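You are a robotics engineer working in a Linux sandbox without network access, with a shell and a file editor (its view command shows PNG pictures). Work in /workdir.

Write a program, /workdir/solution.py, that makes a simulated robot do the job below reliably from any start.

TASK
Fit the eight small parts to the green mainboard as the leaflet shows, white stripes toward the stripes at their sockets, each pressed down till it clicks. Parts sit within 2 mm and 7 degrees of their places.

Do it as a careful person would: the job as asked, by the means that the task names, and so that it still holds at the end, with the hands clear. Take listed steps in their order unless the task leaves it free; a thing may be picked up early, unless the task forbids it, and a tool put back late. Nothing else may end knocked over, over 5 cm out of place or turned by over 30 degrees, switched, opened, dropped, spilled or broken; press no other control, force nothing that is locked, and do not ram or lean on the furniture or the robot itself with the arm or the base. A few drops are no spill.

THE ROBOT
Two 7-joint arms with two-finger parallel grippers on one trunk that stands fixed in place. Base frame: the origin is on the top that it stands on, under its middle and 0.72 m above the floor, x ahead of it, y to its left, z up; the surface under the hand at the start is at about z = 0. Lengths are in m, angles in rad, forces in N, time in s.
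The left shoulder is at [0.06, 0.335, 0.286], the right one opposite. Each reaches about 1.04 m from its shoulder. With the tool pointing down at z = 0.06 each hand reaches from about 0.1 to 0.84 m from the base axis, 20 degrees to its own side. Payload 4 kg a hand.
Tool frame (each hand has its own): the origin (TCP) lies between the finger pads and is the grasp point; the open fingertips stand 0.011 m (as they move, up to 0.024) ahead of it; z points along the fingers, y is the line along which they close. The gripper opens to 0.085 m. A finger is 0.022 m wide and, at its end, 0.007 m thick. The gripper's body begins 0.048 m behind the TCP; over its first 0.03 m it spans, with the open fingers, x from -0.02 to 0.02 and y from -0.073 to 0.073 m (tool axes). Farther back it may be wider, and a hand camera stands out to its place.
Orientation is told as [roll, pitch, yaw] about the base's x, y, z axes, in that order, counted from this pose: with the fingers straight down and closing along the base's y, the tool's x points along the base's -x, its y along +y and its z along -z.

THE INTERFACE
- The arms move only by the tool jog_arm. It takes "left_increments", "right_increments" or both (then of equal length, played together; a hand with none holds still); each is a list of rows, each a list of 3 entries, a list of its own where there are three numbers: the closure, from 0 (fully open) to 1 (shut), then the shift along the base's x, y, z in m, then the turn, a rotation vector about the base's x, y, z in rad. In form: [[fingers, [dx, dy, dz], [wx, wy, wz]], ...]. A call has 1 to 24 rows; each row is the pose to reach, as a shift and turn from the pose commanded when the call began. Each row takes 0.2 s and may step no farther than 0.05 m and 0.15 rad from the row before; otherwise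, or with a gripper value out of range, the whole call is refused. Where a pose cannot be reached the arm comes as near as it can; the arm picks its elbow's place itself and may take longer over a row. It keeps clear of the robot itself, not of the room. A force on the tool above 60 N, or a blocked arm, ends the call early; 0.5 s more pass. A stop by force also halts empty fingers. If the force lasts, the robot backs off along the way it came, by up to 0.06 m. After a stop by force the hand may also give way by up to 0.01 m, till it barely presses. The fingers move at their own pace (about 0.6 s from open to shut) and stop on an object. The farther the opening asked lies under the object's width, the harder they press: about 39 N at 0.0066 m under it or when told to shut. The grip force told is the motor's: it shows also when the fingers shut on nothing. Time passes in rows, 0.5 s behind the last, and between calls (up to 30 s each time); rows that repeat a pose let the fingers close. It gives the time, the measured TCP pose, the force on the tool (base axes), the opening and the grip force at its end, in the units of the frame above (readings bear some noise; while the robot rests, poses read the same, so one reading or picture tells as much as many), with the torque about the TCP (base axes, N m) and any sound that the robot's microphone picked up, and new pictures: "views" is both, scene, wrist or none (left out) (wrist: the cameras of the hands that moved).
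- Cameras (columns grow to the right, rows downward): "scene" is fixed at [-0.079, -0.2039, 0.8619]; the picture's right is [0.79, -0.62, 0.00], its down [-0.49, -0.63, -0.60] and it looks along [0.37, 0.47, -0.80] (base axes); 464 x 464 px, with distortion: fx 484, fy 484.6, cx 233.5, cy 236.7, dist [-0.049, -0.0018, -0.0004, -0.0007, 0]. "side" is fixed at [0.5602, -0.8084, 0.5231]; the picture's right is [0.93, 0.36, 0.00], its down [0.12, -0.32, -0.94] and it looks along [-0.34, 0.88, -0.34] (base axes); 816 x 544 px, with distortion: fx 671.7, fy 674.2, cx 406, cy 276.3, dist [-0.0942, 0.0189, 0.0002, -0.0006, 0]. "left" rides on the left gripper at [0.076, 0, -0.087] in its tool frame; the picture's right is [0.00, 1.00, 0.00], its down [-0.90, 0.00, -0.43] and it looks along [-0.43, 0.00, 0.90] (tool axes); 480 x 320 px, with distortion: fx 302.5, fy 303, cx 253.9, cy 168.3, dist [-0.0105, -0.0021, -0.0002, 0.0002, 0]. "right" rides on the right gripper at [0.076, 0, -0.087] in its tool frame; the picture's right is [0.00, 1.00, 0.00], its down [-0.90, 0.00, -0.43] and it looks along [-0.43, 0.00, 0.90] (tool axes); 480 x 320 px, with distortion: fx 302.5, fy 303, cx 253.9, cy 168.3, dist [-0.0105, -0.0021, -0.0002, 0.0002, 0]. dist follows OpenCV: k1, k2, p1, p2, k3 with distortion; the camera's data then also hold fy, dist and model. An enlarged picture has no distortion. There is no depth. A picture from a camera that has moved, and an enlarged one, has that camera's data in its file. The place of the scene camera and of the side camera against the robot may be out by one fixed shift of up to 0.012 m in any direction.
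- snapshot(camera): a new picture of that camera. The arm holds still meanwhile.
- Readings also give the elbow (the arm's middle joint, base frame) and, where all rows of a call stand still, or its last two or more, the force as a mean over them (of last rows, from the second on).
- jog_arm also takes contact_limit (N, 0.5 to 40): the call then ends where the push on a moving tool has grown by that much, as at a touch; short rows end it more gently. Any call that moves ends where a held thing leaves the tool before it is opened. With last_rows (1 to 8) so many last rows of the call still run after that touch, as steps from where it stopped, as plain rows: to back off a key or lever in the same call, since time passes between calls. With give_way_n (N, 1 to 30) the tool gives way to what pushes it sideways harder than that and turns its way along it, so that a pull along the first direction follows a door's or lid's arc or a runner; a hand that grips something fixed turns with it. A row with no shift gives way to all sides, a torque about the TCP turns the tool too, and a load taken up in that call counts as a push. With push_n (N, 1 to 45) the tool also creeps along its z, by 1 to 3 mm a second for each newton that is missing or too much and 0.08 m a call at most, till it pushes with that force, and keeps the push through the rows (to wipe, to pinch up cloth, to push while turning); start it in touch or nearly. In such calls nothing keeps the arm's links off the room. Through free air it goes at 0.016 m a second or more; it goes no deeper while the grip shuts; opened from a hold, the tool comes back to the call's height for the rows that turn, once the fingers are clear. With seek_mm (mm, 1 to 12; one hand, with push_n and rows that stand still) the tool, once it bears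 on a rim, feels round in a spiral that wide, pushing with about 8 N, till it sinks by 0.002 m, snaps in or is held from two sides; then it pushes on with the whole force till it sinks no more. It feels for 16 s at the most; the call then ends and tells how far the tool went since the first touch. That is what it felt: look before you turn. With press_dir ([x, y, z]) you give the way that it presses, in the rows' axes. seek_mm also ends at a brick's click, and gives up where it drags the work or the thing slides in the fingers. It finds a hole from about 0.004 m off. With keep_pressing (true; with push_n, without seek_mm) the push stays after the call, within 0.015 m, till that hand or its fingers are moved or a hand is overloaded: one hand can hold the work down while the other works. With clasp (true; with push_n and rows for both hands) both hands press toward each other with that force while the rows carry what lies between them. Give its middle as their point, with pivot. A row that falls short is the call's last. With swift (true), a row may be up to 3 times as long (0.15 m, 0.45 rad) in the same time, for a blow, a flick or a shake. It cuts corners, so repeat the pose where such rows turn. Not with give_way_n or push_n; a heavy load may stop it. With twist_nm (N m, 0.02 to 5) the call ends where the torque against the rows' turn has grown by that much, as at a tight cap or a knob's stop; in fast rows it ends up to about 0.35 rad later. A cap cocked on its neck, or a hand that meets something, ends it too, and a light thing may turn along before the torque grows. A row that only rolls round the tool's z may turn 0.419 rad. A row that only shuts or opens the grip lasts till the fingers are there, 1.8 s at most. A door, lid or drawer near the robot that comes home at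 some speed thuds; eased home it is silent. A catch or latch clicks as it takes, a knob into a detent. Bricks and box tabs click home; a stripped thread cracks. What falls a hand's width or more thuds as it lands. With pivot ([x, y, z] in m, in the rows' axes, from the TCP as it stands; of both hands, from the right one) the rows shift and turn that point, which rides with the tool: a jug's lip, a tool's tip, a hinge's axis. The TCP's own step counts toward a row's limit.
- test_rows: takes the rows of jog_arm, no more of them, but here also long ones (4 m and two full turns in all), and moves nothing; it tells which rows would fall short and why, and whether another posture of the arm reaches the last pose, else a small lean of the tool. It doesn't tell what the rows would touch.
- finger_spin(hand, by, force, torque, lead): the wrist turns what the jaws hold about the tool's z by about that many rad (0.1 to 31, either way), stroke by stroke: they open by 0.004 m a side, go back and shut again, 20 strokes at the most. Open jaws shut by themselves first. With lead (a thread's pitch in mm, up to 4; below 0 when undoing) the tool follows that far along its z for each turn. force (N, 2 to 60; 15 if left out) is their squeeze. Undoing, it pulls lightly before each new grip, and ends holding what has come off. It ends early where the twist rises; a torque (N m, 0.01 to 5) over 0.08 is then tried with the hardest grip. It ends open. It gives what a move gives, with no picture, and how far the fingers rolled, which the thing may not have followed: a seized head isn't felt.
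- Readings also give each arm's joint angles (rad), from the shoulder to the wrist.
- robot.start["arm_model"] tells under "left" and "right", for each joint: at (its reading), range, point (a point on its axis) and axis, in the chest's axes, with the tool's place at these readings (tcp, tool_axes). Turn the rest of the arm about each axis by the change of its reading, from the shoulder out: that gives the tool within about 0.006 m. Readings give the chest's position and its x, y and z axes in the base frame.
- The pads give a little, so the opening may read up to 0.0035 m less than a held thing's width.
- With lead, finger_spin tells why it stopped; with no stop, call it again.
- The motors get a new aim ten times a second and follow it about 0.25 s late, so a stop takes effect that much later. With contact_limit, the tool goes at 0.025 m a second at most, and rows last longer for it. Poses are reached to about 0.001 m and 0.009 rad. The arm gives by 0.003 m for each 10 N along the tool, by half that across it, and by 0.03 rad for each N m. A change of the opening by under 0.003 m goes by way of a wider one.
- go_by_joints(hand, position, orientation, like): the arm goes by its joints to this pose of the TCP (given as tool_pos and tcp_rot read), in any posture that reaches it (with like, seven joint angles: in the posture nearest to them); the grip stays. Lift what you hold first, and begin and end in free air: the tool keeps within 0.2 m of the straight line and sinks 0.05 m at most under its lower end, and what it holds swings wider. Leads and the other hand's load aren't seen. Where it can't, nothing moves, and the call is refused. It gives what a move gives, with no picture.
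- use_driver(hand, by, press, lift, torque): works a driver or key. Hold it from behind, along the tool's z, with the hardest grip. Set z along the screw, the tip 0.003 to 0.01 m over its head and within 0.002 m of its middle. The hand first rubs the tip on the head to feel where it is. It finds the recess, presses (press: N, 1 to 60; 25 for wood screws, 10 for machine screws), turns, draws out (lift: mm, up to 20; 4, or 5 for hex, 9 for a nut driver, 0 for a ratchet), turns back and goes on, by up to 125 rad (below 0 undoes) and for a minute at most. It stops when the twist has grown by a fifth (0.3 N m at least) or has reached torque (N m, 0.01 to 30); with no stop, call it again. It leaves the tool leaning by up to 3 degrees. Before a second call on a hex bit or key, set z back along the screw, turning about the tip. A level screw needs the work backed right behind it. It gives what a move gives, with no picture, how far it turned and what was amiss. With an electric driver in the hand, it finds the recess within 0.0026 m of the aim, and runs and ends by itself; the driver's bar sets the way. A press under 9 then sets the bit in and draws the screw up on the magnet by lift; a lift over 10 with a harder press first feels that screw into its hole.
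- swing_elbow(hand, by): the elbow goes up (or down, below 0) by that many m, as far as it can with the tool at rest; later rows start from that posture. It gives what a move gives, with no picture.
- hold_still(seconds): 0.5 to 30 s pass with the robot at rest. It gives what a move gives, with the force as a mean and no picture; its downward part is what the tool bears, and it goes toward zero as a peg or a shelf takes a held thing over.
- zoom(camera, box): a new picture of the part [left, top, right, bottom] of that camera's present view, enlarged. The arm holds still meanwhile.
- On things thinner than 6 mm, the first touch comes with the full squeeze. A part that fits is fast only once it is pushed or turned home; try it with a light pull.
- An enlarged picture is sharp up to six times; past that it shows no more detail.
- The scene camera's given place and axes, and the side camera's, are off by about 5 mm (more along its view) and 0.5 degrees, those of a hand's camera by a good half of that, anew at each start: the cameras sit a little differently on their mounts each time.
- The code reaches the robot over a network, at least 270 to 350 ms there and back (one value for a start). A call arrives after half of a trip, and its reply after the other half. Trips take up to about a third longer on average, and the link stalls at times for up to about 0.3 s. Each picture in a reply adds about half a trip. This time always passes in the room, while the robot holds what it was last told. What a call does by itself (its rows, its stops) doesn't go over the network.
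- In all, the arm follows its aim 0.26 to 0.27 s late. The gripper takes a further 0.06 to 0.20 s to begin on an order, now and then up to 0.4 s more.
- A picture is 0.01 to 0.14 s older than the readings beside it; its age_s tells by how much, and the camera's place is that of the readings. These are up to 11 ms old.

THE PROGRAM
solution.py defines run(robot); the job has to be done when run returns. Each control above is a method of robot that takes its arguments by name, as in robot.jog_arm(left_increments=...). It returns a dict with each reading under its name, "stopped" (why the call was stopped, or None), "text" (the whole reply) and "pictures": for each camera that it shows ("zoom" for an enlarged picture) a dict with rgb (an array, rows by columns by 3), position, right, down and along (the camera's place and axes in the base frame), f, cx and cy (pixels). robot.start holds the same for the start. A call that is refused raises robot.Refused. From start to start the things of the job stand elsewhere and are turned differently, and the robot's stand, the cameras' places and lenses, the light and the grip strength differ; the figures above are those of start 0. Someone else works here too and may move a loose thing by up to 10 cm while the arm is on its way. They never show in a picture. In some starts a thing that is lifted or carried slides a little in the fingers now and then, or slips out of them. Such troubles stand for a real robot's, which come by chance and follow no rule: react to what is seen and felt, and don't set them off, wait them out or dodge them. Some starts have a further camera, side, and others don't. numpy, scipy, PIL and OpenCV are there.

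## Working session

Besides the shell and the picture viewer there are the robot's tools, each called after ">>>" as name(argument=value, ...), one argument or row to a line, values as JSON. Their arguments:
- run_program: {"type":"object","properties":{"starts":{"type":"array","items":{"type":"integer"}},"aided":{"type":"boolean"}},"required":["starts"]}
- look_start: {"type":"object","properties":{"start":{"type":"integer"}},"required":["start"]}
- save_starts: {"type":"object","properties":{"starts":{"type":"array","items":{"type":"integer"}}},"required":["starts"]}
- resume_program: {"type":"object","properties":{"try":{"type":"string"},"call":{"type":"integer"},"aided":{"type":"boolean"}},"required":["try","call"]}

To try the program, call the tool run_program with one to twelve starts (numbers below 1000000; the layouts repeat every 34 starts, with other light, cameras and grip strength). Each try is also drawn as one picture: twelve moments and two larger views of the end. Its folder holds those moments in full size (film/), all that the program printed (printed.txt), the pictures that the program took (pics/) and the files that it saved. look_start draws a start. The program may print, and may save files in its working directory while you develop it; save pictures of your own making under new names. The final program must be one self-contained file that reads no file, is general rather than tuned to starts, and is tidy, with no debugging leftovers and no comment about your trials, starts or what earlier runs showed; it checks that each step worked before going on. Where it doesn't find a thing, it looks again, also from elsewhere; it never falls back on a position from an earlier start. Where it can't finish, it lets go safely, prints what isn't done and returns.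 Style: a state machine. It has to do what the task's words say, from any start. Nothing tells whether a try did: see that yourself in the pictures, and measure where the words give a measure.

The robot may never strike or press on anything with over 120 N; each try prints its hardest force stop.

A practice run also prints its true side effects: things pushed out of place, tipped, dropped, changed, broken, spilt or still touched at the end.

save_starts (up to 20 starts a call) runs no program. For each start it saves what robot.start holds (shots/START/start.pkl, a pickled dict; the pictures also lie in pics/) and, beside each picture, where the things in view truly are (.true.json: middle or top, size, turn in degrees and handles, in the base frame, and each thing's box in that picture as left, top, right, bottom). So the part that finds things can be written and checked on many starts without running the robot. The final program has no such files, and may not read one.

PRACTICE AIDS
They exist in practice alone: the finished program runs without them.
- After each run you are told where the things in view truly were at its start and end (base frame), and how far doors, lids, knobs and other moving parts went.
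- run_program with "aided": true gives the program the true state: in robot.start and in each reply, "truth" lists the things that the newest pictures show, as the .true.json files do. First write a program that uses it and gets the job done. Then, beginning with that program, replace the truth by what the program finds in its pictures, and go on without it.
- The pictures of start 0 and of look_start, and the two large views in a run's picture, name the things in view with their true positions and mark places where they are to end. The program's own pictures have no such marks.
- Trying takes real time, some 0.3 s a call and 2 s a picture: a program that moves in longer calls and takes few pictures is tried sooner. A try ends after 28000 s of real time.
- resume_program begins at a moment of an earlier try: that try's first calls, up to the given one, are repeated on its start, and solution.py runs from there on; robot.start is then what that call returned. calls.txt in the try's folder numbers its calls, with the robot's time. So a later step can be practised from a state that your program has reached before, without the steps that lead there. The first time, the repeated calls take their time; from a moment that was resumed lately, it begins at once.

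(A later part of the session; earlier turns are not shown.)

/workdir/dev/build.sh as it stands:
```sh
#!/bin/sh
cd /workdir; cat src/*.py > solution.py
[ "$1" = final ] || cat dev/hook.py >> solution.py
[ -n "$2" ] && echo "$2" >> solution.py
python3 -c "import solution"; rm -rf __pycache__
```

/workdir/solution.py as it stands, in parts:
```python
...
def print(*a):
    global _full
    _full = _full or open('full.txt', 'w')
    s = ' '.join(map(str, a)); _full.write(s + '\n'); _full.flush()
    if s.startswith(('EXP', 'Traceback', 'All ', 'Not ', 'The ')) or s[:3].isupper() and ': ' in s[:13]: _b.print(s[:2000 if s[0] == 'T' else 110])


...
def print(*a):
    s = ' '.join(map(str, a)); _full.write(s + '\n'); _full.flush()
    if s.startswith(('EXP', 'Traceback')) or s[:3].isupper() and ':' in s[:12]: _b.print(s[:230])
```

```bash
cd /workdir; cp /tmp/src_032/h_plan.py src/h_plan.py; diff -r src /tmp/src_032 && echo same; dev/build.sh final; awk 'length>120' solution.py; python3 -m pyflakes solution.py 2>&1 | head; cat src/a_head.py src/b_shape.py src/c_models.py; sed -n 1,59p src/g_arm.py
```

```text
same
python3.13: No module named pyflakes
"""Fits the eight small parts to the mainboard in the leaflet's order.

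Vision: the board and the parts are box models whose colours and edges are matched to the
hand cameras' pictures; each hand camera is calibrated on the board. Motion: grasps, postures
and paths are chosen with an arm model and a clearance model. The job is the state machine Job.
Poses are 4 x 4 matrices in the base frame; the box models are written in mm.
"""
import contextlib
import dataclasses
import enum
import functools
import itertools
import math

import cv2
import numpy as np
from scipy.optimize import least_squares
from scipy.sparse.csgraph import dijkstra
from scipy.spatial import ConvexHull
from scipy.spatial.transform import Rotation

MM = 0.001
X, Y, Z = np.eye(3)
HANDS = ("left", "right")


def other_hand(hand):
    return {"left": "right", "right": "left"}.get(hand)


def turn(vector):
    return cv2.Rodrigues(np.asarray(vector, float))[0]


def turn_vector(matrix):
    return Rotation.from_matrix(matrix[:3, :3]).as_rotvec()


def pose(position=(0, 0, 0), rotation=None):
    out = np.eye(4)
    out[:3, 3] = position
    if rotation is not None:
        out[:3, :3] = rotation
    return out


def inverse(frame):
    return pose(-frame[:3, :3].T @ frame[:3, 3], frame[:3, :3].T)


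def apply(frame, points):
    return np.asarray(points) @ frame[:3, :3].T + frame[:3, 3]


def shifted(frame, shift):
    return pose(frame[:3, 3] + shift, frame[:3, :3])


def level(frame):
    """The frame laid flat on the table."""
    return pose(frame[:3, 3] * (1, 1, 0), turn(math.atan2(frame[1, 0], frame[0, 0]) * Z))


def nudged(frame, step, pivot):
    """The frame shifted by step[:3] and turned by step[3:] about the pivot."""
    rotation = turn(step[3:])
    return pose(pivot + step[:3] + rotation @ (frame[:3, 3] - pivot), rotation @ frame[:3, :3])


def apart(first, second):
    """Distance and angle between two poses."""
    cosine = (np.trace(first[:3, :3].T @ second[:3, :3]) - 1) / 2
    return np.linalg.norm(first[:3, 3] - second[:3, 3]), math.acos(np.clip(cosine, -1, 1))


def alike(first, second, distance, angle):
    """Whether two poses differ by less than a distance and an angle."""
    return bool(np.all(np.less(apart(first, second), (distance, angle))))


def unit(vectors):
    return vectors / np.maximum(np.linalg.norm(vectors, axis=-1, keepdims=True), 1e-12)


# ---------------------------------------------------------------- box models

COLOURS = {
    "table": (165, 150, 122), "white": (215, 213, 210), "black": (32, 32, 32),
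    "blue": (38, 80, 150), "navy": (40, 52, 115), "red": (150, 32, 28),
    "orange": (205, 105, 38), "green": (60, 150, 68), "yellow": (205, 172, 35),
    "grey": (88, 90, 94), "brass": (125, 95, 35), "metal": (165, 165, 168),
    "pcb": (28, 90, 48), "ivory": (185, 180, 160), "print": (110, 150, 110), "hand": (40, 40, 40),
}
MATERIAL = {name: index for index, name in enumerate(COLOURS)}


def box(material, x, y, width, depth, foot, top, fillet=0.0):
    return (MATERIAL[material], x - width / 2, y - depth / 2, foot,
            x + width / 2, y + depth / 2, top, fillet)


def decal(material, x, y, width, depth, height):
    return box(material, x, y, width, depth, height - 0.02, height + 0.06)


class Shape:
    """Axis-parallel boxes with a material each, and sample points along their edges."""

    def __init__(self, boxes, pitch=1.2):
        table = np.array(boxes, float)
        self.material = table[:, 0].astype(int)
        self.low, self.high, self.fillet = table[:, 1:4] * MM, table[:, 4:7] * MM, table[:, 7] * MM
        self.bounds = np.array([self.low.min(0), self.high.max(0)])
        self.centre = self.bounds.mean(0)
        self.size = self.bounds[1] - self.bounds[0]
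        self.radius = np.linalg.norm(self.size) / 2
        self.corners = np.array([corner for low, high in zip(self.low, self.high)
                                 for corner in itertools.product(*zip(low, high))])
        rows = []
        for index, size in enumerate(self.high - self.low):
            ends = [(0.5,) if length < 0.15 * MM else (0, 1) for length in size]
            for axis in range(3):
                count = int(size[axis] / (pitch * MM) + 0.3)
                ends_here = ends[:axis] + [(np.arange(count) + 0.5) / max(count, 1)] + ends[axis + 1:]
                rows += [(index, axis) + share for share in itertools.product(*ends_here)]
        rows = np.reshape(rows, (-1, 5))
        self.owner, self.share = rows[:, 0].astype(int), rows[:, 2:]
        self.tangent = np.eye(3)[rows[:, 1].astype(int)]
        self.outward = (2 * self.share - 1) * (1 - self.tangent)
        self.points = self.low[self.owner] + self.share * (self.high - self.low)[self.owner]

    def cast(self, origin, rays):
        """Range, box and face axis of what each ray meets first; the range is inf at a miss."""
        with np.errstate(divide="ignore", invalid="ignore"):
            slope = (1 / rays).astype(np.float32)
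            low, high = (self.low - origin).astype(np.float32), (self.high - origin).astype(np.float32)
            entries, leave = [], np.inf
            for axis in range(3):
                first, second = slope[:, axis, None] * low[:, axis], slope[:, axis, None] * high[:, axis]
                entries.append(np.minimum(first, second))
                leave = np.minimum(leave, np.maximum(first, second))
            enter = np.maximum(np.maximum(entries[0], entries[1]), entries[2])
            enter = np.where((enter <= leave) & (enter > 0), enter, np.inf)
        rows, hit = np.arange(len(rays)), enter.argmin(1)
        return enter[rows, hit], hit, np.argmax([entry[rows, hit] for entry in entries], axis=0)


def cast_scene(bodies, origin, rays):
    """Range, material, face axis and body of the first hit among (shape, pose) bodies."""
    count = len(rays)
    reach, material = np.full(count, np.inf), np.zeros(count, int)
    face, body = np.zeros(count, int), np.full(count, -1)
    for index, (shape, frame) in enumerate(bodies):
        start, local = apply(inverse(frame), origin), rays @ frame[:3, :3]
        middle = shape.centre - start
        near = np.flatnonzero(middle @ middle - (local @ middle) ** 2 < shape.radius ** 2)
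        if len(near):
            distance, hit, axis = shape.cast(start, local[near])
            first = distance < reach[near]
            near = near[first]
            reach[near], material[near] = distance[first], shape.material[hit[first]]
            face[near], body[near] = axis[first], index
    return reach, material, face, body


# ---------------------------------------------------------------- the things of the job


class Kind:
    """A type of part. Its origin is under its pins, z is up and the stripe lies toward -y."""

    def __init__(self, name, colour, plug, boxes, symmetric=False):
        self.name, self.colour, self.plug, self.symmetric = name, colour, plug * MM, symmetric
        self.plain = colour in ("grey", "black")    # a colour that many other things have too
        self.shape = Shape(boxes)
        self.rough = Shape([row for row in boxes if max(row[4] - row[1], row[5] - row[2]) > 1], 2.0)
        volume = np.prod(self.shape.high - self.shape.low, axis=1)
        self.middle = volume @ (self.shape.high + self.shape.low) / (2 * volume.sum())
        self.rests = self.stable_rests()

    def stable_rests(self):
        """The poses in which it rests safely on the table over the origin, the usual one first."""
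        planes = ConvexHull(self.shape.corners).equations
        heights = -(planes[:, :3] @ self.middle + planes[:, 3])
        downs = []
        for plane, height in zip(planes, heights):
            feet = self.middle + height * (plane[:3] + 0.06 * np.cross(plane[:3], [X, -X, Y, -Y, Z, -Z]))
            fresh = all(plane[:3] @ other < 0.98 for other in downs)
            if fresh and np.max(feet @ planes[:, :3].T + planes[:, 3]) < 1e-6:
                downs.append(plane[:3])
        downs.sort(key=lambda down: down @ (Y if self.symmetric else Z))
        rests = []
        for down in downs:
            rotation = Rotation.align_vectors([-Z], [down])[0].as_matrix()
            position = -rotation @ self.shape.centre
            position[2] = -(self.shape.corners @ rotation[2]).min()
            rests.append(pose(position, rotation))
        return rests


def module(pcb, sink, width, depth, row, pins, fins, sink_y, sink_width, sink_depth, top):
    boxes = [box(pcb, 0, 0, width, depth, 8.5, 10.1),
             decal("white", 0, 1.8 - depth / 2, width - 1.9, 2.65, 10.1),
             box(sink, 0, sink_y, sink_width, sink_depth, 10.1, 12.1)]
    boxes += [box(sink, x, sink_y, 1.0, sink_depth, 12.1, top)
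              for x in np.linspace(-0.5, 0.5, fins) * (sink_width - 1)]
    for x in (-row, row):
        boxes.append(box("black", x, 0, 2.54, 2.54 * pins, 6, 8.5))
        boxes += [box("brass", x, y, 0.7, 0.7, 0, 6) for y in (np.arange(pins) - (pins - 1) / 2) * 2.54]
    return boxes


def connector(colour, width, poles):
    boxes = [box(colour, 0, 0, width, 13, 7, 21, 0.5), box(colour, 0, 0.3, width - 2.5, 8.4, 0, 7),
             decal("white", 0, -4.5, width - 2.3, 2.65, 21)]
    return boxes + [box("black", x, -6.5, 3, 0.1, 11, 14.8)
                    for x in (np.arange(poles) - (poles - 1) / 2) * width / poles]


DRIVER = Kind("driver module", "blue", 6, module("navy", "blue", 15.3, 22, 6.35, 8, 5, 1.6, 14, 14, 23.1))
PROCESSOR = Kind("processor module", "red", 6, module("red", "red", 21, 42, 8.9, 15, 7, -1, 18.9, 18.4, 20.1)
                 + [box("metal", 0, 17.9, 8.2, 5.7, 10.1, 13.2, 0.9)])
RELAY = Kind("relay", "grey", 8, [
    box("grey", 0, 0, 24, 26, 8, 33, 1.2), decal("white", 0, -10, 19.2, 2.65, 33),
    box("brass", -7.5, 6, 0.8, 6.3, 0, 8), box("brass", -7.5, -7, 0.8, 6.3, 0, 8),
    box("brass", 7.5, -7, 0.8, 6.3, 0, 8), box("brass", 5, 8, 6.3, 0.8, 0, 8)])
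FUSE = Kind("flat fuse", "yellow", 6.5, [
    box("yellow", 0, 0, 19, 5, 16.5, 19, 0.5), box("yellow", 0, 0, 18.35, 4, 6.5, 16.5, 0.5),
    box("metal", -4.7, 0, 4.9, 0.7, 0, 6.5), box("metal", 4.7, 0, 4.9, 0.7, 0, 6.5)], symmetric=True)
MOTOR = Kind("motor connector", "green", 7, connector("green", 20.3, 4))
POWER = Kind("power connector", "orange", 7, connector("orange", 15.2, 2))
HOLDER = Kind("fuse holder", "black", 0, [box("black", 0, 0, 34, 28, 0, 13, 1.0)])
KINDS = (DRIVER, PROCESSOR, RELAY, FUSE, MOTOR, POWER)

# The sockets in the leaflet's order: part, colour, x, y, width, depth, top (board frame, mm).
SOCKETS = (
    (DRIVER, "ivory", -56, 26, 18.8, 23.9, 25.5), (DRIVER, "ivory", -18, 26, 18.8, 23.9, 25.5),
    (DRIVER, "ivory", 20, 26, 18.8, 23.9, 25.5), (PROCESSOR, "ivory", -54, -23, 23.7, 43, 25.5),
    (RELAY, "ivory", 60, 25, 26.9, 29, 27.5), (FUSE, "ivory", -17, -28, 22.8, 8.9, 26.5),
    (MOTOR, "green", 22, -30, 23.9, 13.9, 26.5), (POWER, "orange", 60, -30, 18.9, 13.9, 26.5))
PCB_TOP = 18.0

# The capacitors and the plate's bolts: x, y, top.
STUDS = [(x, 44, 25) for x in (-38, 0, 38)] + [(x, y, 10) for x in (-95, 95) for y in (-55.5, 55.5)]
CHIPS = [box("black", *outline, PCB_TOP, PCB_TOP + 1.2)
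         for outline in ((-20, -8, 9, 7), (6, -10, 5, 4), (30, -9, 10, 6), (52, -10, 4, 6), (70, -10, 6, 4))]


def board_boxes():
    boxes = [box("pcb", 0, 0, 169.9, 109.9, PCB_TOP - 1.6, PCB_TOP)]
    for kind, colour, x, y, width, depth, top in SOCKETS:
        boxes.append(box(colour, x, y, width, depth, PCB_TOP, top))
        if not kind.symmetric:
            boxes.append(decal("white", x, y - depth / 2 - 2.52, width - 1.65, 2.7, PCB_TOP))
    return boxes + CHIPS


BOARD, ROUGH_BOARD = Shape(board_boxes(), 1.5), Shape(board_boxes(), 5.0)
BASE_PLATE = Shape([box("metal", 0, 0, 204, 128, 0, 6)], 100)

# The leaflet's sheet with its larger pictures, and how the sheet leans on its foot edge.
LEAFLET = Shape([box("white", 0, 148.5, 420, 297, -1, 0), decal("pcb", 150, 65, 88, 56, 0),
                 decal("pcb", 48, 66, 66, 34, 0), decal("pcb", -153, 201, 66, 36, 0),
                 decal("print", -108, 56, 188, 92, 0), decal("print", 90, 172, 150, 62, 0)], 8.0)
LEAN = pose(rotation=turn(math.radians(63) * X))


# ---------------------------------------------------------------- arm model

SHOULDER = {"left": np.array([0.06, 0.33, 0.286]), "right": np.array([0.06, -0.33, 0.286])}
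SENSE = {"left": np.array([-1, 1, 1, 1, 1, 1, 1]), "right": np.array([1, 1, -1, 1, -1, 1, -1])}
UPPER_ARM, FOREARM, HAND_LENGTH = 0.4208, 0.3144, 0.3095
JOINT_HIGH = np.array([3.054, 2.199, 3.054, 2.531, 3.054, 2.042, 3.054])
JOINT_LOW = np.array([-3.054, -2.199, -3.054, 0.25, -3.054, -2.042, -3.054])
SWIVELS = np.repeat([0.0, -0.3, 0.3, -0.6, 0.6, -0.95, 0.95], 2)
BRANCHES = np.resize([1, -1], len(SWIVELS))
HALF_TURN = np.diag([-1.0, -1.0, 1.0])
TOOL_DOWN = np.diag([-1.0, 1.0, -1.0])
NOMINAL_MOUNT = pose((0.076, 0, -0.087), turn(-0.4451 * Y) @ turn(math.pi / 2 * Z))
FULL_OPENING = 0.085


def about(axis, angles):
    """Rotation matrices about the x (0), y (1) or z (2) axis for an array of angles."""
    out = np.zeros(np.shape(angles) + (3, 3))
    first, second = (axis + 1) % 3, (axis + 2) % 3
    out[..., axis, axis] = 1
    out[..., first, first] = out[..., second, second] = np.cos(angles)
    out[..., second, first] = np.sin(angles)
    out[..., first, second] = -out[..., second, first]
    return out


def poses(positions, rotations):
    out = np.zeros(np.broadcast_shapes(positions.shape[:-1], rotations.shape[:-2]) + (4, 4))
    out[..., :3, :3], out[..., :3, 3], out[..., 3, 3] = rotations, positions, 1
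    return out


def forward(hand, joints):
    """Elbow, wrist and tool pose for joint angles (..., 7)."""
    q = np.moveaxis(joints * SENSE[hand], -1, 0)
    upper = about(2, q[0]) @ about(1, q[1])
    lower = upper @ about(2, q[2]) @ about(1, q[3])
    tool = lower @ about(2, q[4]) @ about(1, q[5]) @ about(2, q[6]) @ HALF_TURN
    elbow = SHOULDER[hand] + UPPER_ARM * upper[..., 2]
    wrist = elbow + FOREARM * lower[..., 2]
    return elbow, wrist, poses(wrist + HAND_LENGTH * tool[..., 2], tool)


def postures(hand, tools):
    """Joint angles (..., posture, 7) for tool poses, over all elbow swivels and wrist branches."""
    rotation = tools[..., None, :3, :3]
    span = tools[..., None, :3, 3] - HAND_LENGTH * rotation[..., 2] - SHOULDER[hand]
    length = np.linalg.norm(span, axis=-1, keepdims=True)
    along = span / length
    up = unit(Z - along[..., 2:] * along)
    foot = (length ** 2 + UPPER_ARM ** 2 - FOREARM ** 2) / (2 * length)
    outward = np.cos(SWIVELS)[:, None] * up + np.sin(SWIVELS)[:, None] * np.cross(along, up)
    upper = unit(foot * along + np.sqrt(np.maximum(UPPER_ARM ** 2 - foot ** 2, 0)) * outward)
    lower = unit(span - UPPER_ARM * upper)
    ahead = np.where(np.sum(upper[..., :2] * along[..., :2], axis=-1) < 0, -1, 1)
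    q1, q2 = np.arctan2(ahead * upper[..., 1], ahead * upper[..., 0]), ahead * np.arccos(upper[..., 2])
    frame = about(2, q1) @ about(1, q2)
    bent = np.einsum("...ij,...i->...j", frame, lower)
    q3, q4 = np.arctan2(bent[..., 1], bent[..., 0]), np.arccos(np.clip(bent[..., 2], -1, 1))
```

```bash
cd /workdir; cat src/d_view.py src/e_search.py
```

```text
# ---------------------------------------------------------------- pictures and edge fitting

TONE_AXES = np.array([[1, -1, 0], [0.5, 0.5, -1], [1 / 3, 1 / 3, 1 / 3]], np.float32)


def tone(rgb):
    """Red-green, yellow-blue and brightness on a log scale, where light and cast only add."""
    return np.log(np.asarray(rgb, np.float32) + 6) @ TONE_AXES.T


TONES = tone(list(COLOURS.values()))


def sample(image, pixels):
    """Bilinear values of an image at pixels (rows, columns, 2)."""
    return cv2.remap(image, pixels.astype(np.float32), None, cv2.INTER_LINEAR,
                     borderMode=cv2.BORDER_REPLICATE)


class View:
    """A picture with its camera; `cover` lists the bodies of the hand that hide part of it."""

    def __init__(self, picture, frame=None, cover=()):
        self.rgb = cv2.GaussianBlur(np.asarray(picture["rgb"], np.float32), (0, 0), 0.6)
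        self.focal = np.array([picture["f"], picture.get("fy", picture["f"])])
        self.middle = np.array([picture["cx"], picture["cy"]])
        self.distortion = np.array(picture.get("dist", np.zeros(5)), float)
        self.size = np.array(self.rgb.shape[1::-1])
        self.frame = told_camera(picture) if frame is None else frame
        self.cover = list(cover)

    @property
    def eye(self):
        return self.frame[:3, 3]

    def project(self, points):
        local = (points - self.eye) @ self.frame[:3, :3]
        flat = np.clip(local[..., :2] / np.maximum(local[..., 2:], 1e-3), -1.5, 1.5)
        x, y = flat[..., 0], flat[..., 1]
        k1, k2, p1, p2, k3 = self.distortion
        square = x * x + y * y
        scale = 1 + square * (k1 + square * (k2 + square * k3))
        bent = np.stack([x * scale + 2 * p1 * x * y + p2 * (square + 2 * x * x),
                         y * scale + 2 * p2 * x * y + p1 * (square + 2 * y * y)], -1)
        return bent * self.focal + self.middle - 0.5

    def rays(self, pixels):
        flat = (np.reshape(pixels, (-1, 1, 2)) + 0.5 - self.middle) / self.focal
        flat = cv2.undistortPoints(flat.astype(float), np.eye(3), self.distortion)[:, 0]
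        return unit(np.column_stack([flat, np.ones(len(flat))])) @ self.frame[:3, :3].T

    def on_plane(self, pixels, height):
        rays = self.rays(pixels)
        return self.eye + rays * (height - self.eye[2]) / np.minimum(rays[:, 2:], -1e-3)

    def holds(self, pixels, margin=2):
        return np.all((pixels >= margin) & (pixels <= self.size - 1 - margin), axis=-1)

    def offset(self, first, second):
        """How far the second point lies beside the line of sight through the first."""
        return np.linalg.norm(np.cross(unit(first - self.eye), second - self.eye))

    def pixel_size(self, point):
        return max((point - self.eye) @ self.frame[:3, 2], 0.02) / self.focal[0]


def told_camera(picture):
    axes = np.array([picture["right"], picture["down"], picture["along"]], float).T
    return pose(picture["position"], Rotation.from_matrix(axes).as_matrix())


class Outline:
    """The edge points of a shape that one view shows, with the contrast expected across each."""

    def __init__(self, view, shape, frame, others=()):
        self.view = view
        points = apply(frame, shape.points)
        index = np.flatnonzero(view.holds(view.project(points), 4))
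        bodies = [(shape, frame)] + list(others) + view.cover
        distance = np.linalg.norm(points[index] - view.eye, axis=1)
        sight = (points[index] - view.eye) / distance[:, None]
        index = index[cast_scene(bodies, view.eye, sight)[0] > distance - 0.4 * MM]
        points, sight = points[index], unit(points[index] - view.eye)
        across = np.cross(shape.tangent[index] @ frame[:3, :3].T, sight)
        lengthwise = np.linalg.norm(across, axis=1)
        across = unit(across)
        gap = max(0.2 * MM, 0.9 * view.pixel_size(apply(frame, shape.centre)))
        sides = [cast_scene(bodies, view.eye, unit(points + side * gap * across - view.eye))
                 for side in (1, -1)]
        (range_a, material_a, face_a, body_a), (range_b, material_b, face_b, body_b) = sides
        leap = np.abs(np.minimum(range_a, 9) - np.minimum(range_b, 9)) > 6 * gap + 1.5 * MM
        keep = (material_a != material_b) | (face_a != face_b) | leap
        keep &= ((body_a == 0) | (body_b == 0)) & (lengthwise > 0.3)
        contrast = (TONES[material_a] - TONES[material_b]) * (1, 1, 0.7)
        contrast[(material_a == MATERIAL["brass"]) | (material_b == MATERIAL["brass"]), 2] = 0
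        strength = np.linalg.norm(contrast, axis=1)
        shiny = (material_a == MATERIAL["metal"]) | (material_b == MATERIAL["metal"])
        certain = (strength > 0.3) & ~shiny
        outward, fillet = shape.outward[index], shape.fillet[shape.owner[index]]
        local_across = across @ frame[:3, :3]
        facing = outward * (sight @ frame[:3, :3])
        rim = (facing.max(1) > 0) & (facing.min(1) < 0)
        side = np.sign(np.sum(outward * local_across, axis=1))[:, None]
        bulge = np.where(rim[:, None], side * local_across, unit(outward))
        self.index = index[keep]
        self.offset = (fillet[:, None] * (bulge - outward))[keep]
        self.points = shape.points[self.index] + self.offset
        self.across = local_across[keep]
        self.contrast = (unit(contrast) * certain[:, None])[keep]
        self.weight = (lengthwise * np.where(certain, 1.0, np.where(rim, 0.4, 0.15)))[keep]

    def measure(self, frame, reach):
        """Finds each edge within reach: the plane through the eye that holds it, and a weight."""
        view = self.view
        points, across = apply(frame, self.points), self.across @ frame[:3, :3].T
        if not len(points):
            return points, np.zeros(0)
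        sight = unit(points - view.eye)
        pixel = view.pixel_size(points.mean(0))
        step = max(0.5 * pixel, reach / 14)
        count = max(int(reach / step), 3) + 3
        offsets = np.arange(-count, count + 1) * step
        centre = view.project(points)
        normal = (view.project(points + MM * across) - centre) / MM
        along = (view.project(points + MM * np.cross(sight, across)) - centre) / MM
        line = centre[:, None] + offsets[:, None] * normal[:, None]
        profile = sum(sample(view.rgb, line + slide * MM * along[:, None]) for slide in (-0.35, 0, 0.35)) / 3
        ahead, behind = profile[:, 4:], profile[:, :-4]
        slope = np.linalg.norm(profile[:, 3:-1] - profile[:, 1:-3] + 0.5 * (ahead - behind), axis=2)
        change = (tone(ahead) - tone(behind)) * (1, 1, 0.7)
        agreement = np.einsum("nkc,nc->nk", unit(change), self.contrast)
        agreement = np.where(self.contrast.any(1)[:, None], np.clip(0.3 + 1.5 * agreement, 0, 1), 1)
        relative = slope / (np.linalg.norm(ahead + behind, axis=2) / 2 + 40)
        quality = relative ** 2 / (relative ** 2 + 0.13 ** 2) * agreement
        peak = (slope[:, 1:-1] >= slope[:, 2:]) & (slope[:, 1:-1] > slope[:, :-2])
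        nearness = np.exp(-0.5 * (offsets[3:-3] / max(0.6 * reach, 1.5 * pixel)) ** 2)
        merit = quality[:, 1:-1] * peak * nearness
        rows, best = np.arange(len(points)), merit.argmax(1) + 1
        before, top, after = (slope[rows, best + k] for k in (-1, 0, 1))
        found = offsets[best + 2] + step * np.clip(0.5 * (after - before) / (2 * top - before - after + 1e-6), -1, 1)
        weight = self.weight * quality[rows, best] * peak[rows, best - 1]
        weight *= np.where(self.contrast.any(1), 1, min(MM / reach, 1) ** 3)
        seen = unit(points + found[:, None] * across - view.eye)
        return unit(across - np.sum(across * seen, axis=1)[:, None] * seen), weight


def fit_edges(views, shape, frame, slack, reaches, others=()):
    """Refines a pose on the edges seen; returns it with the share of edges that agree.

    The columns of `slack` (6 x 6) are the shifts and turns about the shape's centre that the
    pose may take, each as long as its standard deviation from the guess.
    """
    guess, pivot, state = frame, apply(frame, shape.centre), np.zeros(6)
    agreeing = total = 0.0
    for reach in reaches:
        outlines = [Outline(view, shape, frame, others) for view in views]
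        for _ in range(2):
            measured = [outline.measure(frame, reach) for outline in outlines]
            for _ in range(3):
                centre = apply(frame, shape.centre)
                matrix, vector = np.eye(6), -state
                agreeing = total = 0.0
                for outline, (normal, weight) in zip(outlines, measured):
                    points = apply(frame, outline.points)
                    error = np.sum(normal * (points - outline.view.eye), axis=1)
                    pixel = outline.view.pixel_size(centre)
                    scale = max(0.3 * reach, 0.12 * MM, 0.4 * pixel)
                    trust = weight / (1 + (error / scale) ** 2) ** 2 / (2.5 * scale) ** 2
                    rows = np.hstack([normal, np.cross(points - centre, normal)]) @ slack
                    matrix += rows.T @ (rows * trust[:, None])
                    vector -= rows.T @ (error * trust)
                    agreeing += np.sum(weight * np.exp(-0.5 * (error / max(0.25 * MM, 0.7 * pixel)) ** 2))
                    total += outline.weight.sum()
                state = state + np.linalg.solve(matrix, vector)
                frame = nudged(guess, slack @ state, pivot)
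    return frame, agreeing / (total + 5)


def slack_of(shifts, turns, axes=np.eye(3)):
    """Slack with these standard deviations (m, rad) along and about the columns of `axes`."""
    slack = np.zeros((6, 6))
    slack[:3, :3], slack[3:, 3:] = axes * shifts, axes * turns
    return slack


# ---------------------------------------------------------------- coarse search


def edge_field(view, blur):
    """Gradients (axis, row, column, tone) of the tones, levelled so that faint and strong edges count alike."""
    tones = tone(cv2.GaussianBlur(view.rgb, (0, 0), blur)) * np.float32([1, 1, 0.7])
    field = np.array([cv2.Sobel(tones, -1, 1, 0), cv2.Sobel(tones, -1, 0, 1)]) * np.float32(blur / 8)
    return field / np.sqrt(np.sum(field ** 2, axis=(0, 3))[..., None] + np.float32(0.05 ** 2))


def search(view, shape, guesses, span, grain, others=()):
    """Slides each guessed pose over its plane; returns (pose, score) pairs, the best first."""
    pixel = view.pixel_size(apply(guesses[0], shape.centre))
    field = edge_field(view, max(grain / pixel, 1.0))
    steps = np.arange(-span, span + 1e-9, max(0.8 * grain, pixel)) / pixel
    slides = np.stack(np.meshgrid(steps, steps), -1).reshape(-1, 2).astype(np.float32)
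    results = []
    for guess in guesses:
        outline = Outline(view, shape, guess, others)
        used = outline.contrast.any(1)
        if not used.any():
            results.append((guess, 0.0))
            continue
        points, weight = apply(guess, outline.points[used]), outline.weight[used]
        pixels = view.project(points)
        normal = unit(view.project(points + MM * outline.across[used] @ guess[:3, :3].T) - pixels)
        pattern = np.float32(outline.contrast[used] * (weight * normal.T)[..., None])
        trials = np.float32(pixels[:, None]) + slides
        scores = sum((sample(field[axis], trials) @ pattern[axis, ..., None]).sum(0)[:, 0] for axis in (0, 1))
        centre = apply(guess, shape.centre)
        before, after = view.on_plane(view.project(centre) + [(0, 0), slides[scores.argmax()]], centre[2])
        results.append((shifted(guess, after - before), float(scores.max() / (weight.sum() + 8))))
    return sorted(results, key=lambda result: -result[1])
```

```bash
cd /workdir; cat src/f_find.py; python3 - <<'E'
import re,ast,collections
s=open('/workdir/solution.py').read(); t=ast.parse(s)
c=collections.Counter(re.findall(r'[A-Za-z_]\w*',s))
names=set()
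for n in ast.walk(t):
    if isinstance(n,(ast.FunctionDef,ast.ClassDef)): names.add(n.name)
    if isinstance(n,ast.Name) and isinstance(n.ctx,ast.Store): names.add(n.id)
    if isinstance(n,ast.Attribute) and isinstance(n.ctx,ast.Store): names.add(n.attr)
    if isinstance(n,ast.alias): names.add(n.asname or n.name)
    if isinstance(n,ast.arg): names.add(n.arg)
print('used once:',sorted(n for n in names if c[n]==1))
E
```

```text
# ---------------------------------------------------------------- finding things

FINE = np.array([2, 1, 0.6]) * MM
SEARCH_AREA = ((-0.45, 0.38), (-0.36, 0.34))    # about the board, in its frame


def top_down(view, frame, area, pitch):
    """A grid of points in a frame's plane, their tones in the view, and which are in the picture."""
    grid = np.meshgrid(*[np.arange(low, high, pitch) for low, high in area], [0.0])
    points = apply(frame, np.stack(grid, -1)[:, :, 0])
    pixels = view.project(points)
    inside = view.holds(pixels) & ((points - view.eye) @ view.frame[:3, 2] > 0.03)
    return points, tone(sample(view.rgb, pixels)), inside


def peaks(response, window, least):
    """Cells where the response is the highest within the window, the strongest first."""
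    response, cells = response.copy(), []
    while response.max() > least and len(cells) < 25:
        row, column = np.unravel_index(response.argmax(), response.shape)
        cells.append((row, column))
        response[max(row - window, 0):row + window + 1, max(column - window, 0):column + window + 1] = 0
    return cells


def best_fit(fits):
    return max(fits, key=lambda fit: fit[1], default=(None, 0.0))


def refit_board(view, guess, span, others=()):
    """The board's pose near a guess and how well it agrees."""
    slack, fits = slack_of([0.008, 0.008, 0.005], [0.012, 0.012, 0.04]), []
    for height in (0, -0.006, 0.006):
        turns = [guess @ pose(height * Z, turn(yaw * Z)) for yaw in (0, -0.04, 0.04)]
        start = search(view, ROUGH_BOARD, turns, span, 0.0015, others)[0][0]
        fits.append(fit_edges([view], BOARD, start, slack, np.array([3, 2, 1.5, 1]) * MM, others))
    return best_fit(fits)


def locate_board(view):
    """The board's pose, sought at the greenest patches of a view, and how well it agrees."""
    points, tones, inside = top_down(view, pose(PCB_TOP * MM * Z), ((-0.3, 1), (-1, 1)), 0.005)
    if not inside.any():
        return None, 0.0
    green = inside & (tones[..., 0] < np.median(tones[inside, 0]) - 0.4) & (tones[..., 2] > 2.8)
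    slack, fits = slack_of([0.008, 0.008, 0.003], [0.006, 0.006, 0.06]), []
    for cell in peaks(cv2.GaussianBlur(green.astype(np.float32), (0, 0), 8), 20, 0.12)[:4]:
        turns = [pose(points[cell] * (1, 1, 0), turn(yaw * Z)) for yaw in np.radians(np.arange(0, 360, 6))]
        fits += [fit_edges([view], BOARD, guess, slack, np.array([5, 3, 2]) * MM)
                 for guess, _ in search(view, ROUGH_BOARD, turns, 0.04, 0.0025)[:3]]
        if best_fit(fits)[1] > 0.45:
            break
    return best_fit(fits)


def locate_leaflet(views, board):
    """The pose of the leaflet that leans behind the board and how well it agrees."""
    turns = [board @ pose((x, y, 0), turn(yaw * Z)) @ LEAN
             for x in np.arange(-0.15, 0.16, 0.06) for y in (0.14, 0.2, 0.26) for yaw in np.arange(-0.3, 0.31, 0.1)]
    sheet = apply(board @ pose(0.2 * Y) @ LEAN, LEAFLET.points)
    showing = [view for view in views if view.holds(view.project(sheet)).mean() > 0.2]
    guesses = [frame for view in showing[:3] for frame, _ in search(view, LEAFLET, turns, 0.04, 0.006)[:4]]
    slack = slack_of([0.02, 0.02, 0.003], [0.01, 0.01, 0.06])
    return best_fit(fit_edges(views, LEAFLET, guess, slack, np.array([14, 8, 5]) * MM) for guess in guesses)


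def likeness(difference, wanted):
    """How much a difference of tones from the ground is like the wanted one (0 to 1)."""
    weights = np.array([1, 1, 0.22])
    difference, wanted = difference * weights, wanted * weights
    square = np.sum(wanted ** 2, axis=-1)
    along = np.sum(difference * wanted, axis=-1) / (square + 1e-6)
    cosine = np.sum(unit(difference) * unit(wanted), axis=-1)
    return np.clip(2.5 * along - 0.5, 0, 1) * np.clip(3.5 - along, 0, 1) * np.exp((cosine - 1) / 0.07) * (square > 0.05)


def spots(view, board, bodies, screens):
    """Where a view differs from the known bodies toward a kind's colour: (kind, place), clearest first.

    Nothing is sought behind the screens.
    """
    points, tones, inside = top_down(view, shifted(board, 0.012 * Z), SEARCH_AREA, 0.002)
    inside &= unit(view.eye - points)[..., 2] > 0.3
    _, material, _, body = cast_scene(bodies + screens + view.cover, view.eye, unit(points[inside] - view.eye))
    expected, hidden = np.zeros(inside.shape, int), ~inside
    expected[inside], hidden[inside] = material, body >= len(bodies)
    table = ~hidden & (expected == MATERIAL["table"]) & (np.abs(apply(inverse(board), points)[..., 1]) < 0.25)
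    if table.sum() < 400:
        return []
    cast = np.median(tones[table], axis=0) - TONES[MATERIAL["table"]]
    found = []
    for kind in KINDS + (HOLDER,):
        like = likeness(tones - cast - TONES[expected], TONES[MATERIAL[kind.colour]] - TONES[expected])
        like = like * ~cv2.dilate(np.uint8(hidden | (expected == MATERIAL[kind.colour])), np.ones((3, 3))).astype(bool)
        near, around = (cv2.GaussianBlur(like, (0, 0), size / 0.002) for size in (kind.shape.radius / 4, 0.025))
        response = near - 1.5 * around
        found += [(response[cell], kind, points[cell]) for cell in peaks(response, 10, 0.15)]
    return [(kind, place) for _, kind, place in sorted(found, key=lambda spot: -spot[0])]


def distinct(results, count):
    """The best poses of a search that differ clearly in their turn."""
    frames = []
    for frame, _ in results:
        if len(frames) < count and all(apart(frame, other)[1] > 0.3 for other in frames):
            frames.append(frame)
    return frames


def turned(frame, kind, yaw):
    """A part's pose turned about the upright through its centre."""
    return nudged(frame, np.r_[0, 0, 0, yaw * Z], apply(frame, kind.shape.centre))


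def colour_likelihoods(tones):
    """The log likelihood (pixel, material) of tones. Light changes a colour's strength more than its hue."""
    strength, hue = np.linalg.norm(TONES[:, :2], axis=1), unit(TONES[:, :2] + 1e-6)
    spread = np.column_stack([0.09 + 0.4 * strength, 0.07 + 0.1 * strength, np.full(len(TONES), 0.55)])
    spread[MATERIAL["table"]] = 0.045, 0.035, 0.35
    first, second, shade = np.moveaxis(tones[:, None] - TONES, -1, 0)
    error = np.stack([first * hue[:, 0] + second * hue[:, 1], second * hue[:, 0] - first * hue[:, 1], shade], -1)
    return np.log(np.exp(-0.5 * np.sum((error / spread) ** 2, axis=-1)) / spread.prod(1) + 1.5)


class Colouring:
    """Tells how much better the colours of a picture are explained with a part in it than without."""

    def __init__(self, view, others):
        pixels = np.stack(np.meshgrid(*[np.arange(2, size - 2, view.size.min() / 100) for size in view.size]), -1)
        self.view, self.rays = view, view.rays(pixels)
        self.reach, self.material, _, _ = cast_scene(list(others) + view.cover, view.eye, self.rays)
        tones, table = tone(sample(view.rgb, pixels)).reshape(-1, 3), self.material == MATERIAL["table"]
        self.cast = np.median(tones[table], axis=0) - TONES[MATERIAL["table"]] if table.mean() > 0.25 else np.zeros(3)
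        self.likelihood = colour_likelihoods(tones - self.cast)

    def shows(self, kind, frame):
        """Whether the picture shows the kind's hue where the part would be."""
        wanted, table = TONES[[MATERIAL[kind.colour], MATERIAL["table"]], :2]
        main = kind.shape.material == MATERIAL[kind.colour]
        shares = np.random.default_rng(0).random((100, main.sum(), 3))
        points = apply(frame, kind.shape.low[main] + shares * (kind.shape.high - kind.shape.low)[main])
        hues = (tone(sample(self.view.rgb, self.view.project(points))) - self.cast).reshape(-1, 3)[:, :2]
        if kind.plain:
            usual = np.median(hues, axis=0)
            return np.linalg.norm(usual) < 0.4 and np.mean(np.linalg.norm(hues - usual, axis=1) < 0.17) > 0.55
        strong = (hues - table / 2) @ wanted > 0.25 * wanted @ wanted
        return np.mean(strong & (unit(hues) @ unit(wanted) > 0.85)) > 0.3

    def gain(self, kind, frame):
        """The gain in likelihood over the part's outline: its sum and its mean."""
        reach, material, _, _ = cast_scene([(kind.shape, frame)], self.view.eye, self.rays)
        shown = np.flatnonzero(reach < self.reach + 0.004)
        total = np.sum(self.likelihood[shown, material[shown]] - self.likelihood[shown, self.material[shown]])
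        return total, total / (np.isfinite(reach).sum() + 1)

    def ranked(self, kind, fits):
        """(pose, score) pairs in the order of their scores and their gains together, the best first."""
        gains = np.array([self.gain(kind, frame)[0] for frame, _ in fits])
        merits = [score * math.exp(1.5 * (gain - gains.max()) / (np.abs(gains).max() + 30))
                  for (_, score), gain in zip(fits, gains)]
        return [fits[index] for index in np.argsort(merits)[::-1]]


def lacks_stripe(view, kind, frame, others):
    """Whether the place of the white stripe is in plain sight and yet does not look white."""
    if MATERIAL["white"] not in kind.shape.material or unit(view.eye - frame[:3, 3]) @ frame[:3, 2] < 0.5:
        return False
    index = list(kind.shape.material).index(MATERIAL["white"])
    low, high = kind.shape.low[index], kind.shape.high[index]
    line = apply(frame, low + (np.outer(np.linspace(0.05, 0.95, 40), X) + (0, 0.5, 1)) * (high - low))
    bodies = [(kind.shape, frame)] + list(others) + view.cover
    seen = view.holds(view.project(line))
    for slide in np.array([X + Y, X - Y, Y - X, -X - Y]) @ frame[:3, :3].T * 0.6 * MM:
        seen &= cast_scene(bodies, view.eye, unit(line + slide - view.eye))[1] == MATERIAL["white"]
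    if seen.sum() < 6:
        return False
    stripe, body = tone(sample(view.rgb, view.project(np.array([line, line + 2.1 * MM * frame[:3, 1]])[:, seen])))
    white = (np.abs(stripe[:, 0]) < 0.35) & (stripe[:, 1] > -0.35)
    if kind.colour == "grey":
        white &= stripe[:, 2] > body[:, 2] + 0.15
    pixels = np.random.default_rng(0).random((1, 200, 2)) * (view.size - 1)
    bare = cast_scene(bodies, view.eye, view.rays(pixels))[3] < 0
    if bare.sum() > 50 and frame[2, 2] > 0.7:
        table = np.median(tone(sample(view.rgb, pixels))[0, bare], axis=0)
        white &= (stripe[:, 1] < table[1] - 0.09) | (stripe[:, 2] > table[2] + 0.2)
    return white.mean() < 0.5


def fit_part(view, kind, guess, slack, reaches, others):
    """Like fit_edges for a part; a pose that lacks its stripe counts half."""
    frame, agreement = fit_edges([view], kind.shape, guess, slack, reaches, others)
    return frame, agreement * (0.5 if lacks_stripe(view, kind, frame, others) else 1)


def seems_reversed(view, kind, frame, others):
    """Whether the picture agrees clearly better with the part turned end for end."""
    slack = slack_of([0.001, 0.002, 0.001], [0.02] * 3, frame[:3, :3])
    own, turned_round = [max(fit_edges([view], kind.shape, frame @ pose(slide * Y, rotation), slack, FINE, others)[1]
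                             for slide in (0, -0.003, 0.003)) for rotation in (None, HALF_TURN)]
    return turned_round > 1.13 * own and not kind.symmetric


def supported(view, kind, frame, others):
    """The pose moved along the line of sight till the part rests on the table or another body, or None."""
    solids = [TABLE] + [block(place, low, high) for shape, place in others for low, high in zip(shape.low, shape.high)]
    steps = np.arange(-0.014, 0.014, 0.0005)
    shifts = steps[:, None] * unit(apply(frame, kind.shape.centre) - view.eye)
    points = apply(frame, np.vstack([kind.rough.points, kind.shape.corners]))
    free = gap(points + shifts[:, None], 0, solids) > -0.5 * MM
    contacts = np.flatnonzero(free[:-1] & ~free[1:])
    return shifted(frame, shifts[contacts[np.abs(steps[contacts]).argmin()]]) if len(contacts) else None


def fit_raised(view, kind, guess, others):
    """Like fit_part for a part that may lean and lie at any height on other things."""
    frame = fit_edges([view], kind.rough, guess, slack_of([0.003] * 3, [0.25] * 3), [3 * MM, 1.5 * MM], others)[0]
    for reaches in (FINE, FINE[1:]):
        resting = supported(view, kind, frame, others)
        slack = slack_of([0.002, 0.002, 0.0003], [0.1] * 3, view.frame[:3, :3])
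        frame, agreement = fit_part(view, kind, frame if resting is None else resting, slack, reaches, others)
    return frame, agreement * (0.7 if resting is None else 1)


def locate_part(view, kind, place, grounds, others, strayed, hints=()):
    """The pose of a part seen near a place and how well it agrees.

    The part rests at one of the heights `grounds`; unless it has strayed, its usual rest is preferred.
    The hints are poses near which it is likely to be.
    """
    raised, colouring = bool(max(grounds) > 0), Colouring(view, others)
    flat = slack_of([0.003, 0.003, 0.0002], [0.002, 0.002, 0.15])
    slack = slack_of([0.002] * 3, [0.05] * 3) if raised else flat
    fits = [fit_part(view, kind, hint, slack, FINE, others) for hint in hints if colouring.shows(kind, hint)]
    fits = [(frame, agreement * (1 + 0.1 * raised)) for frame, agreement in fits]
    for rests, favour in ((kind.rests[:1], 1.0), (kind.rests[1:], 0.97 if strayed else 0.88)):
        guesses = []
        for rest, ground in itertools.product(rests, grounds):
            foot = view.on_plane(view.project(place), ground + apply(rest, kind.shape.centre)[2])[0] * (1, 1, 0)
            guesses += [pose(foot + ground * Z, turn(yaw * Z)) @ rest for yaw in np.radians(np.arange(0, 360, 12))]
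        results = search(view, kind.rough, guesses, 0.014 + 0.005 * raised, 0.001, others)
        frames = distinct(colouring.ranked(kind, results), 3 + len(rests))
        for frame in frames + [turned(frames[0], kind, math.pi)]:
            if colouring.shows(kind, frame):
                turns = [turned(frame, kind, yaw) for yaw in (0, -0.07, 0.07)]
                frame = search(view, kind.rough, turns, 0.004, 0.0005, others)[0][0]
                frame, agreement = fit_raised(view, kind, frame, others) if raised else \
                    fit_part(view, kind, frame, flat, FINE, others)
                fits.append((frame, favour * agreement))
        if not strayed and (kind.plain or not fits or best_fit(fits)[1] > 0.42):
            break
    if not fits:
        return None, 0.0
    if raised:
        frame = colouring.ranked(kind, fits)[0][0]
        for axis in about(2, np.radians(np.arange(0, 360, 45))) @ X:
            tipped = nudged(frame, np.r_[0, 0, 0, 0.35 * axis], apply(frame, kind.shape.centre))
            tipped, agreement = fit_raised(view, kind, tipped, others)
            fits.append((tipped, 0.93 * agreement))
    frame, agreement = colouring.ranked(kind, fits)[0]
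    gain = colouring.gain(kind, frame)[1] - 0.5 * raised
    agreement *= np.interp(gain, (-0.5, -0.3, 0.2, 2.5, 3.5), (0.6 - 0.15 * raised, 0.6, 1, 1, 1.25))
    return frame, agreement * (0.87 if raised and kind.plain else 1)


def locate_held(view, kind, tool, held, others):
    """The pose of a part in the tool frame, sought near the last known one, and how well it agrees."""
    axes, guess = tool[:3, :3], tool @ held
    slack = slack_of([0.002, 0.001, 0.002], [0.02, 0.08, 0.02], axes)
    frame, agreement = fit_edges([view], kind.shape, guess, slack, FINE, others)
    if agreement < 0.5:
        pinch = apply(tool, 0.016 * Z)
        guesses = [nudged(guess, np.r_[axes @ (x, 0, z), angle * axes[:, 1]], pinch)
                   for x in np.array([-4, 0, 4]) * MM for z in np.array([-4, 0, 4, 8]) * MM for angle in (-0.3, 0, 0.3)]
        rough = [fit_edges([view], kind.rough, start, slack, [3 * MM, 1.5 * MM], others) for start in guesses]
        moved = best_fit(fit_edges([view], kind.shape, start, slack, FINE, others)
                         for start, _ in sorted(rough, key=lambda fit: -fit[1])[:4])
        if moved[1] > 1.3 * agreement:
            frame, agreement = moved
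    return inverse(tool) @ frame, agreement


def calibrate_mount(sightings, board):
    """The camera's pose on the hand, the board's pose and each sighting's misfit.

    A sighting is the tool's pose and the board's pose in the camera's frame.
    """
    def varied(frame, step):
        return frame @ pose(step[:3], turn(step[3:]))

    def misfit(steps):
        mount, frame = varied(NOMINAL_MOUNT, steps[:6]), varied(board, steps[6:])
        errors = [inverse(frame) @ tool @ mount @ seen for tool, seen in sightings]
        return np.concatenate([np.r_[error[:3, 3] / 0.0003, turn_vector(error) / 0.004] for error in errors]
                              + [steps[:3] / 0.004, steps[3:6] / 0.008, [frame[2, 3] / 0.0005], frame[2, :2] / 0.002])

    result = least_squares(misfit, np.zeros(12), loss="soft_l1", f_scale=2.0, x_scale=0.001)
    misfits = np.abs(result.fun[:6 * len(sightings)]).reshape(-1, 6).max(1)
    return varied(NOMINAL_MOUNT, result.x[:6]), varied(board, result.x[6:]), misfits


used once: ['align', 'calibrate', 'carry', 'check', 'choose', 'find_board', 'finish', 'grasp', 'insert', 'park', 'push_home', 'recover', 'refind', 'release', 'set_down', 'survey']
```

```bash
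cd /workdir; dev/build.sh final; cp solution.py /tmp/final_034.py; grep -c "" solution.py; grep -n -E "open\(|pickle|truth|practice|EXP" solution.py; md5sum solution.py
```

```text
2265
0840b08ffe8476678db9d32dbb947e26  solution.py
```

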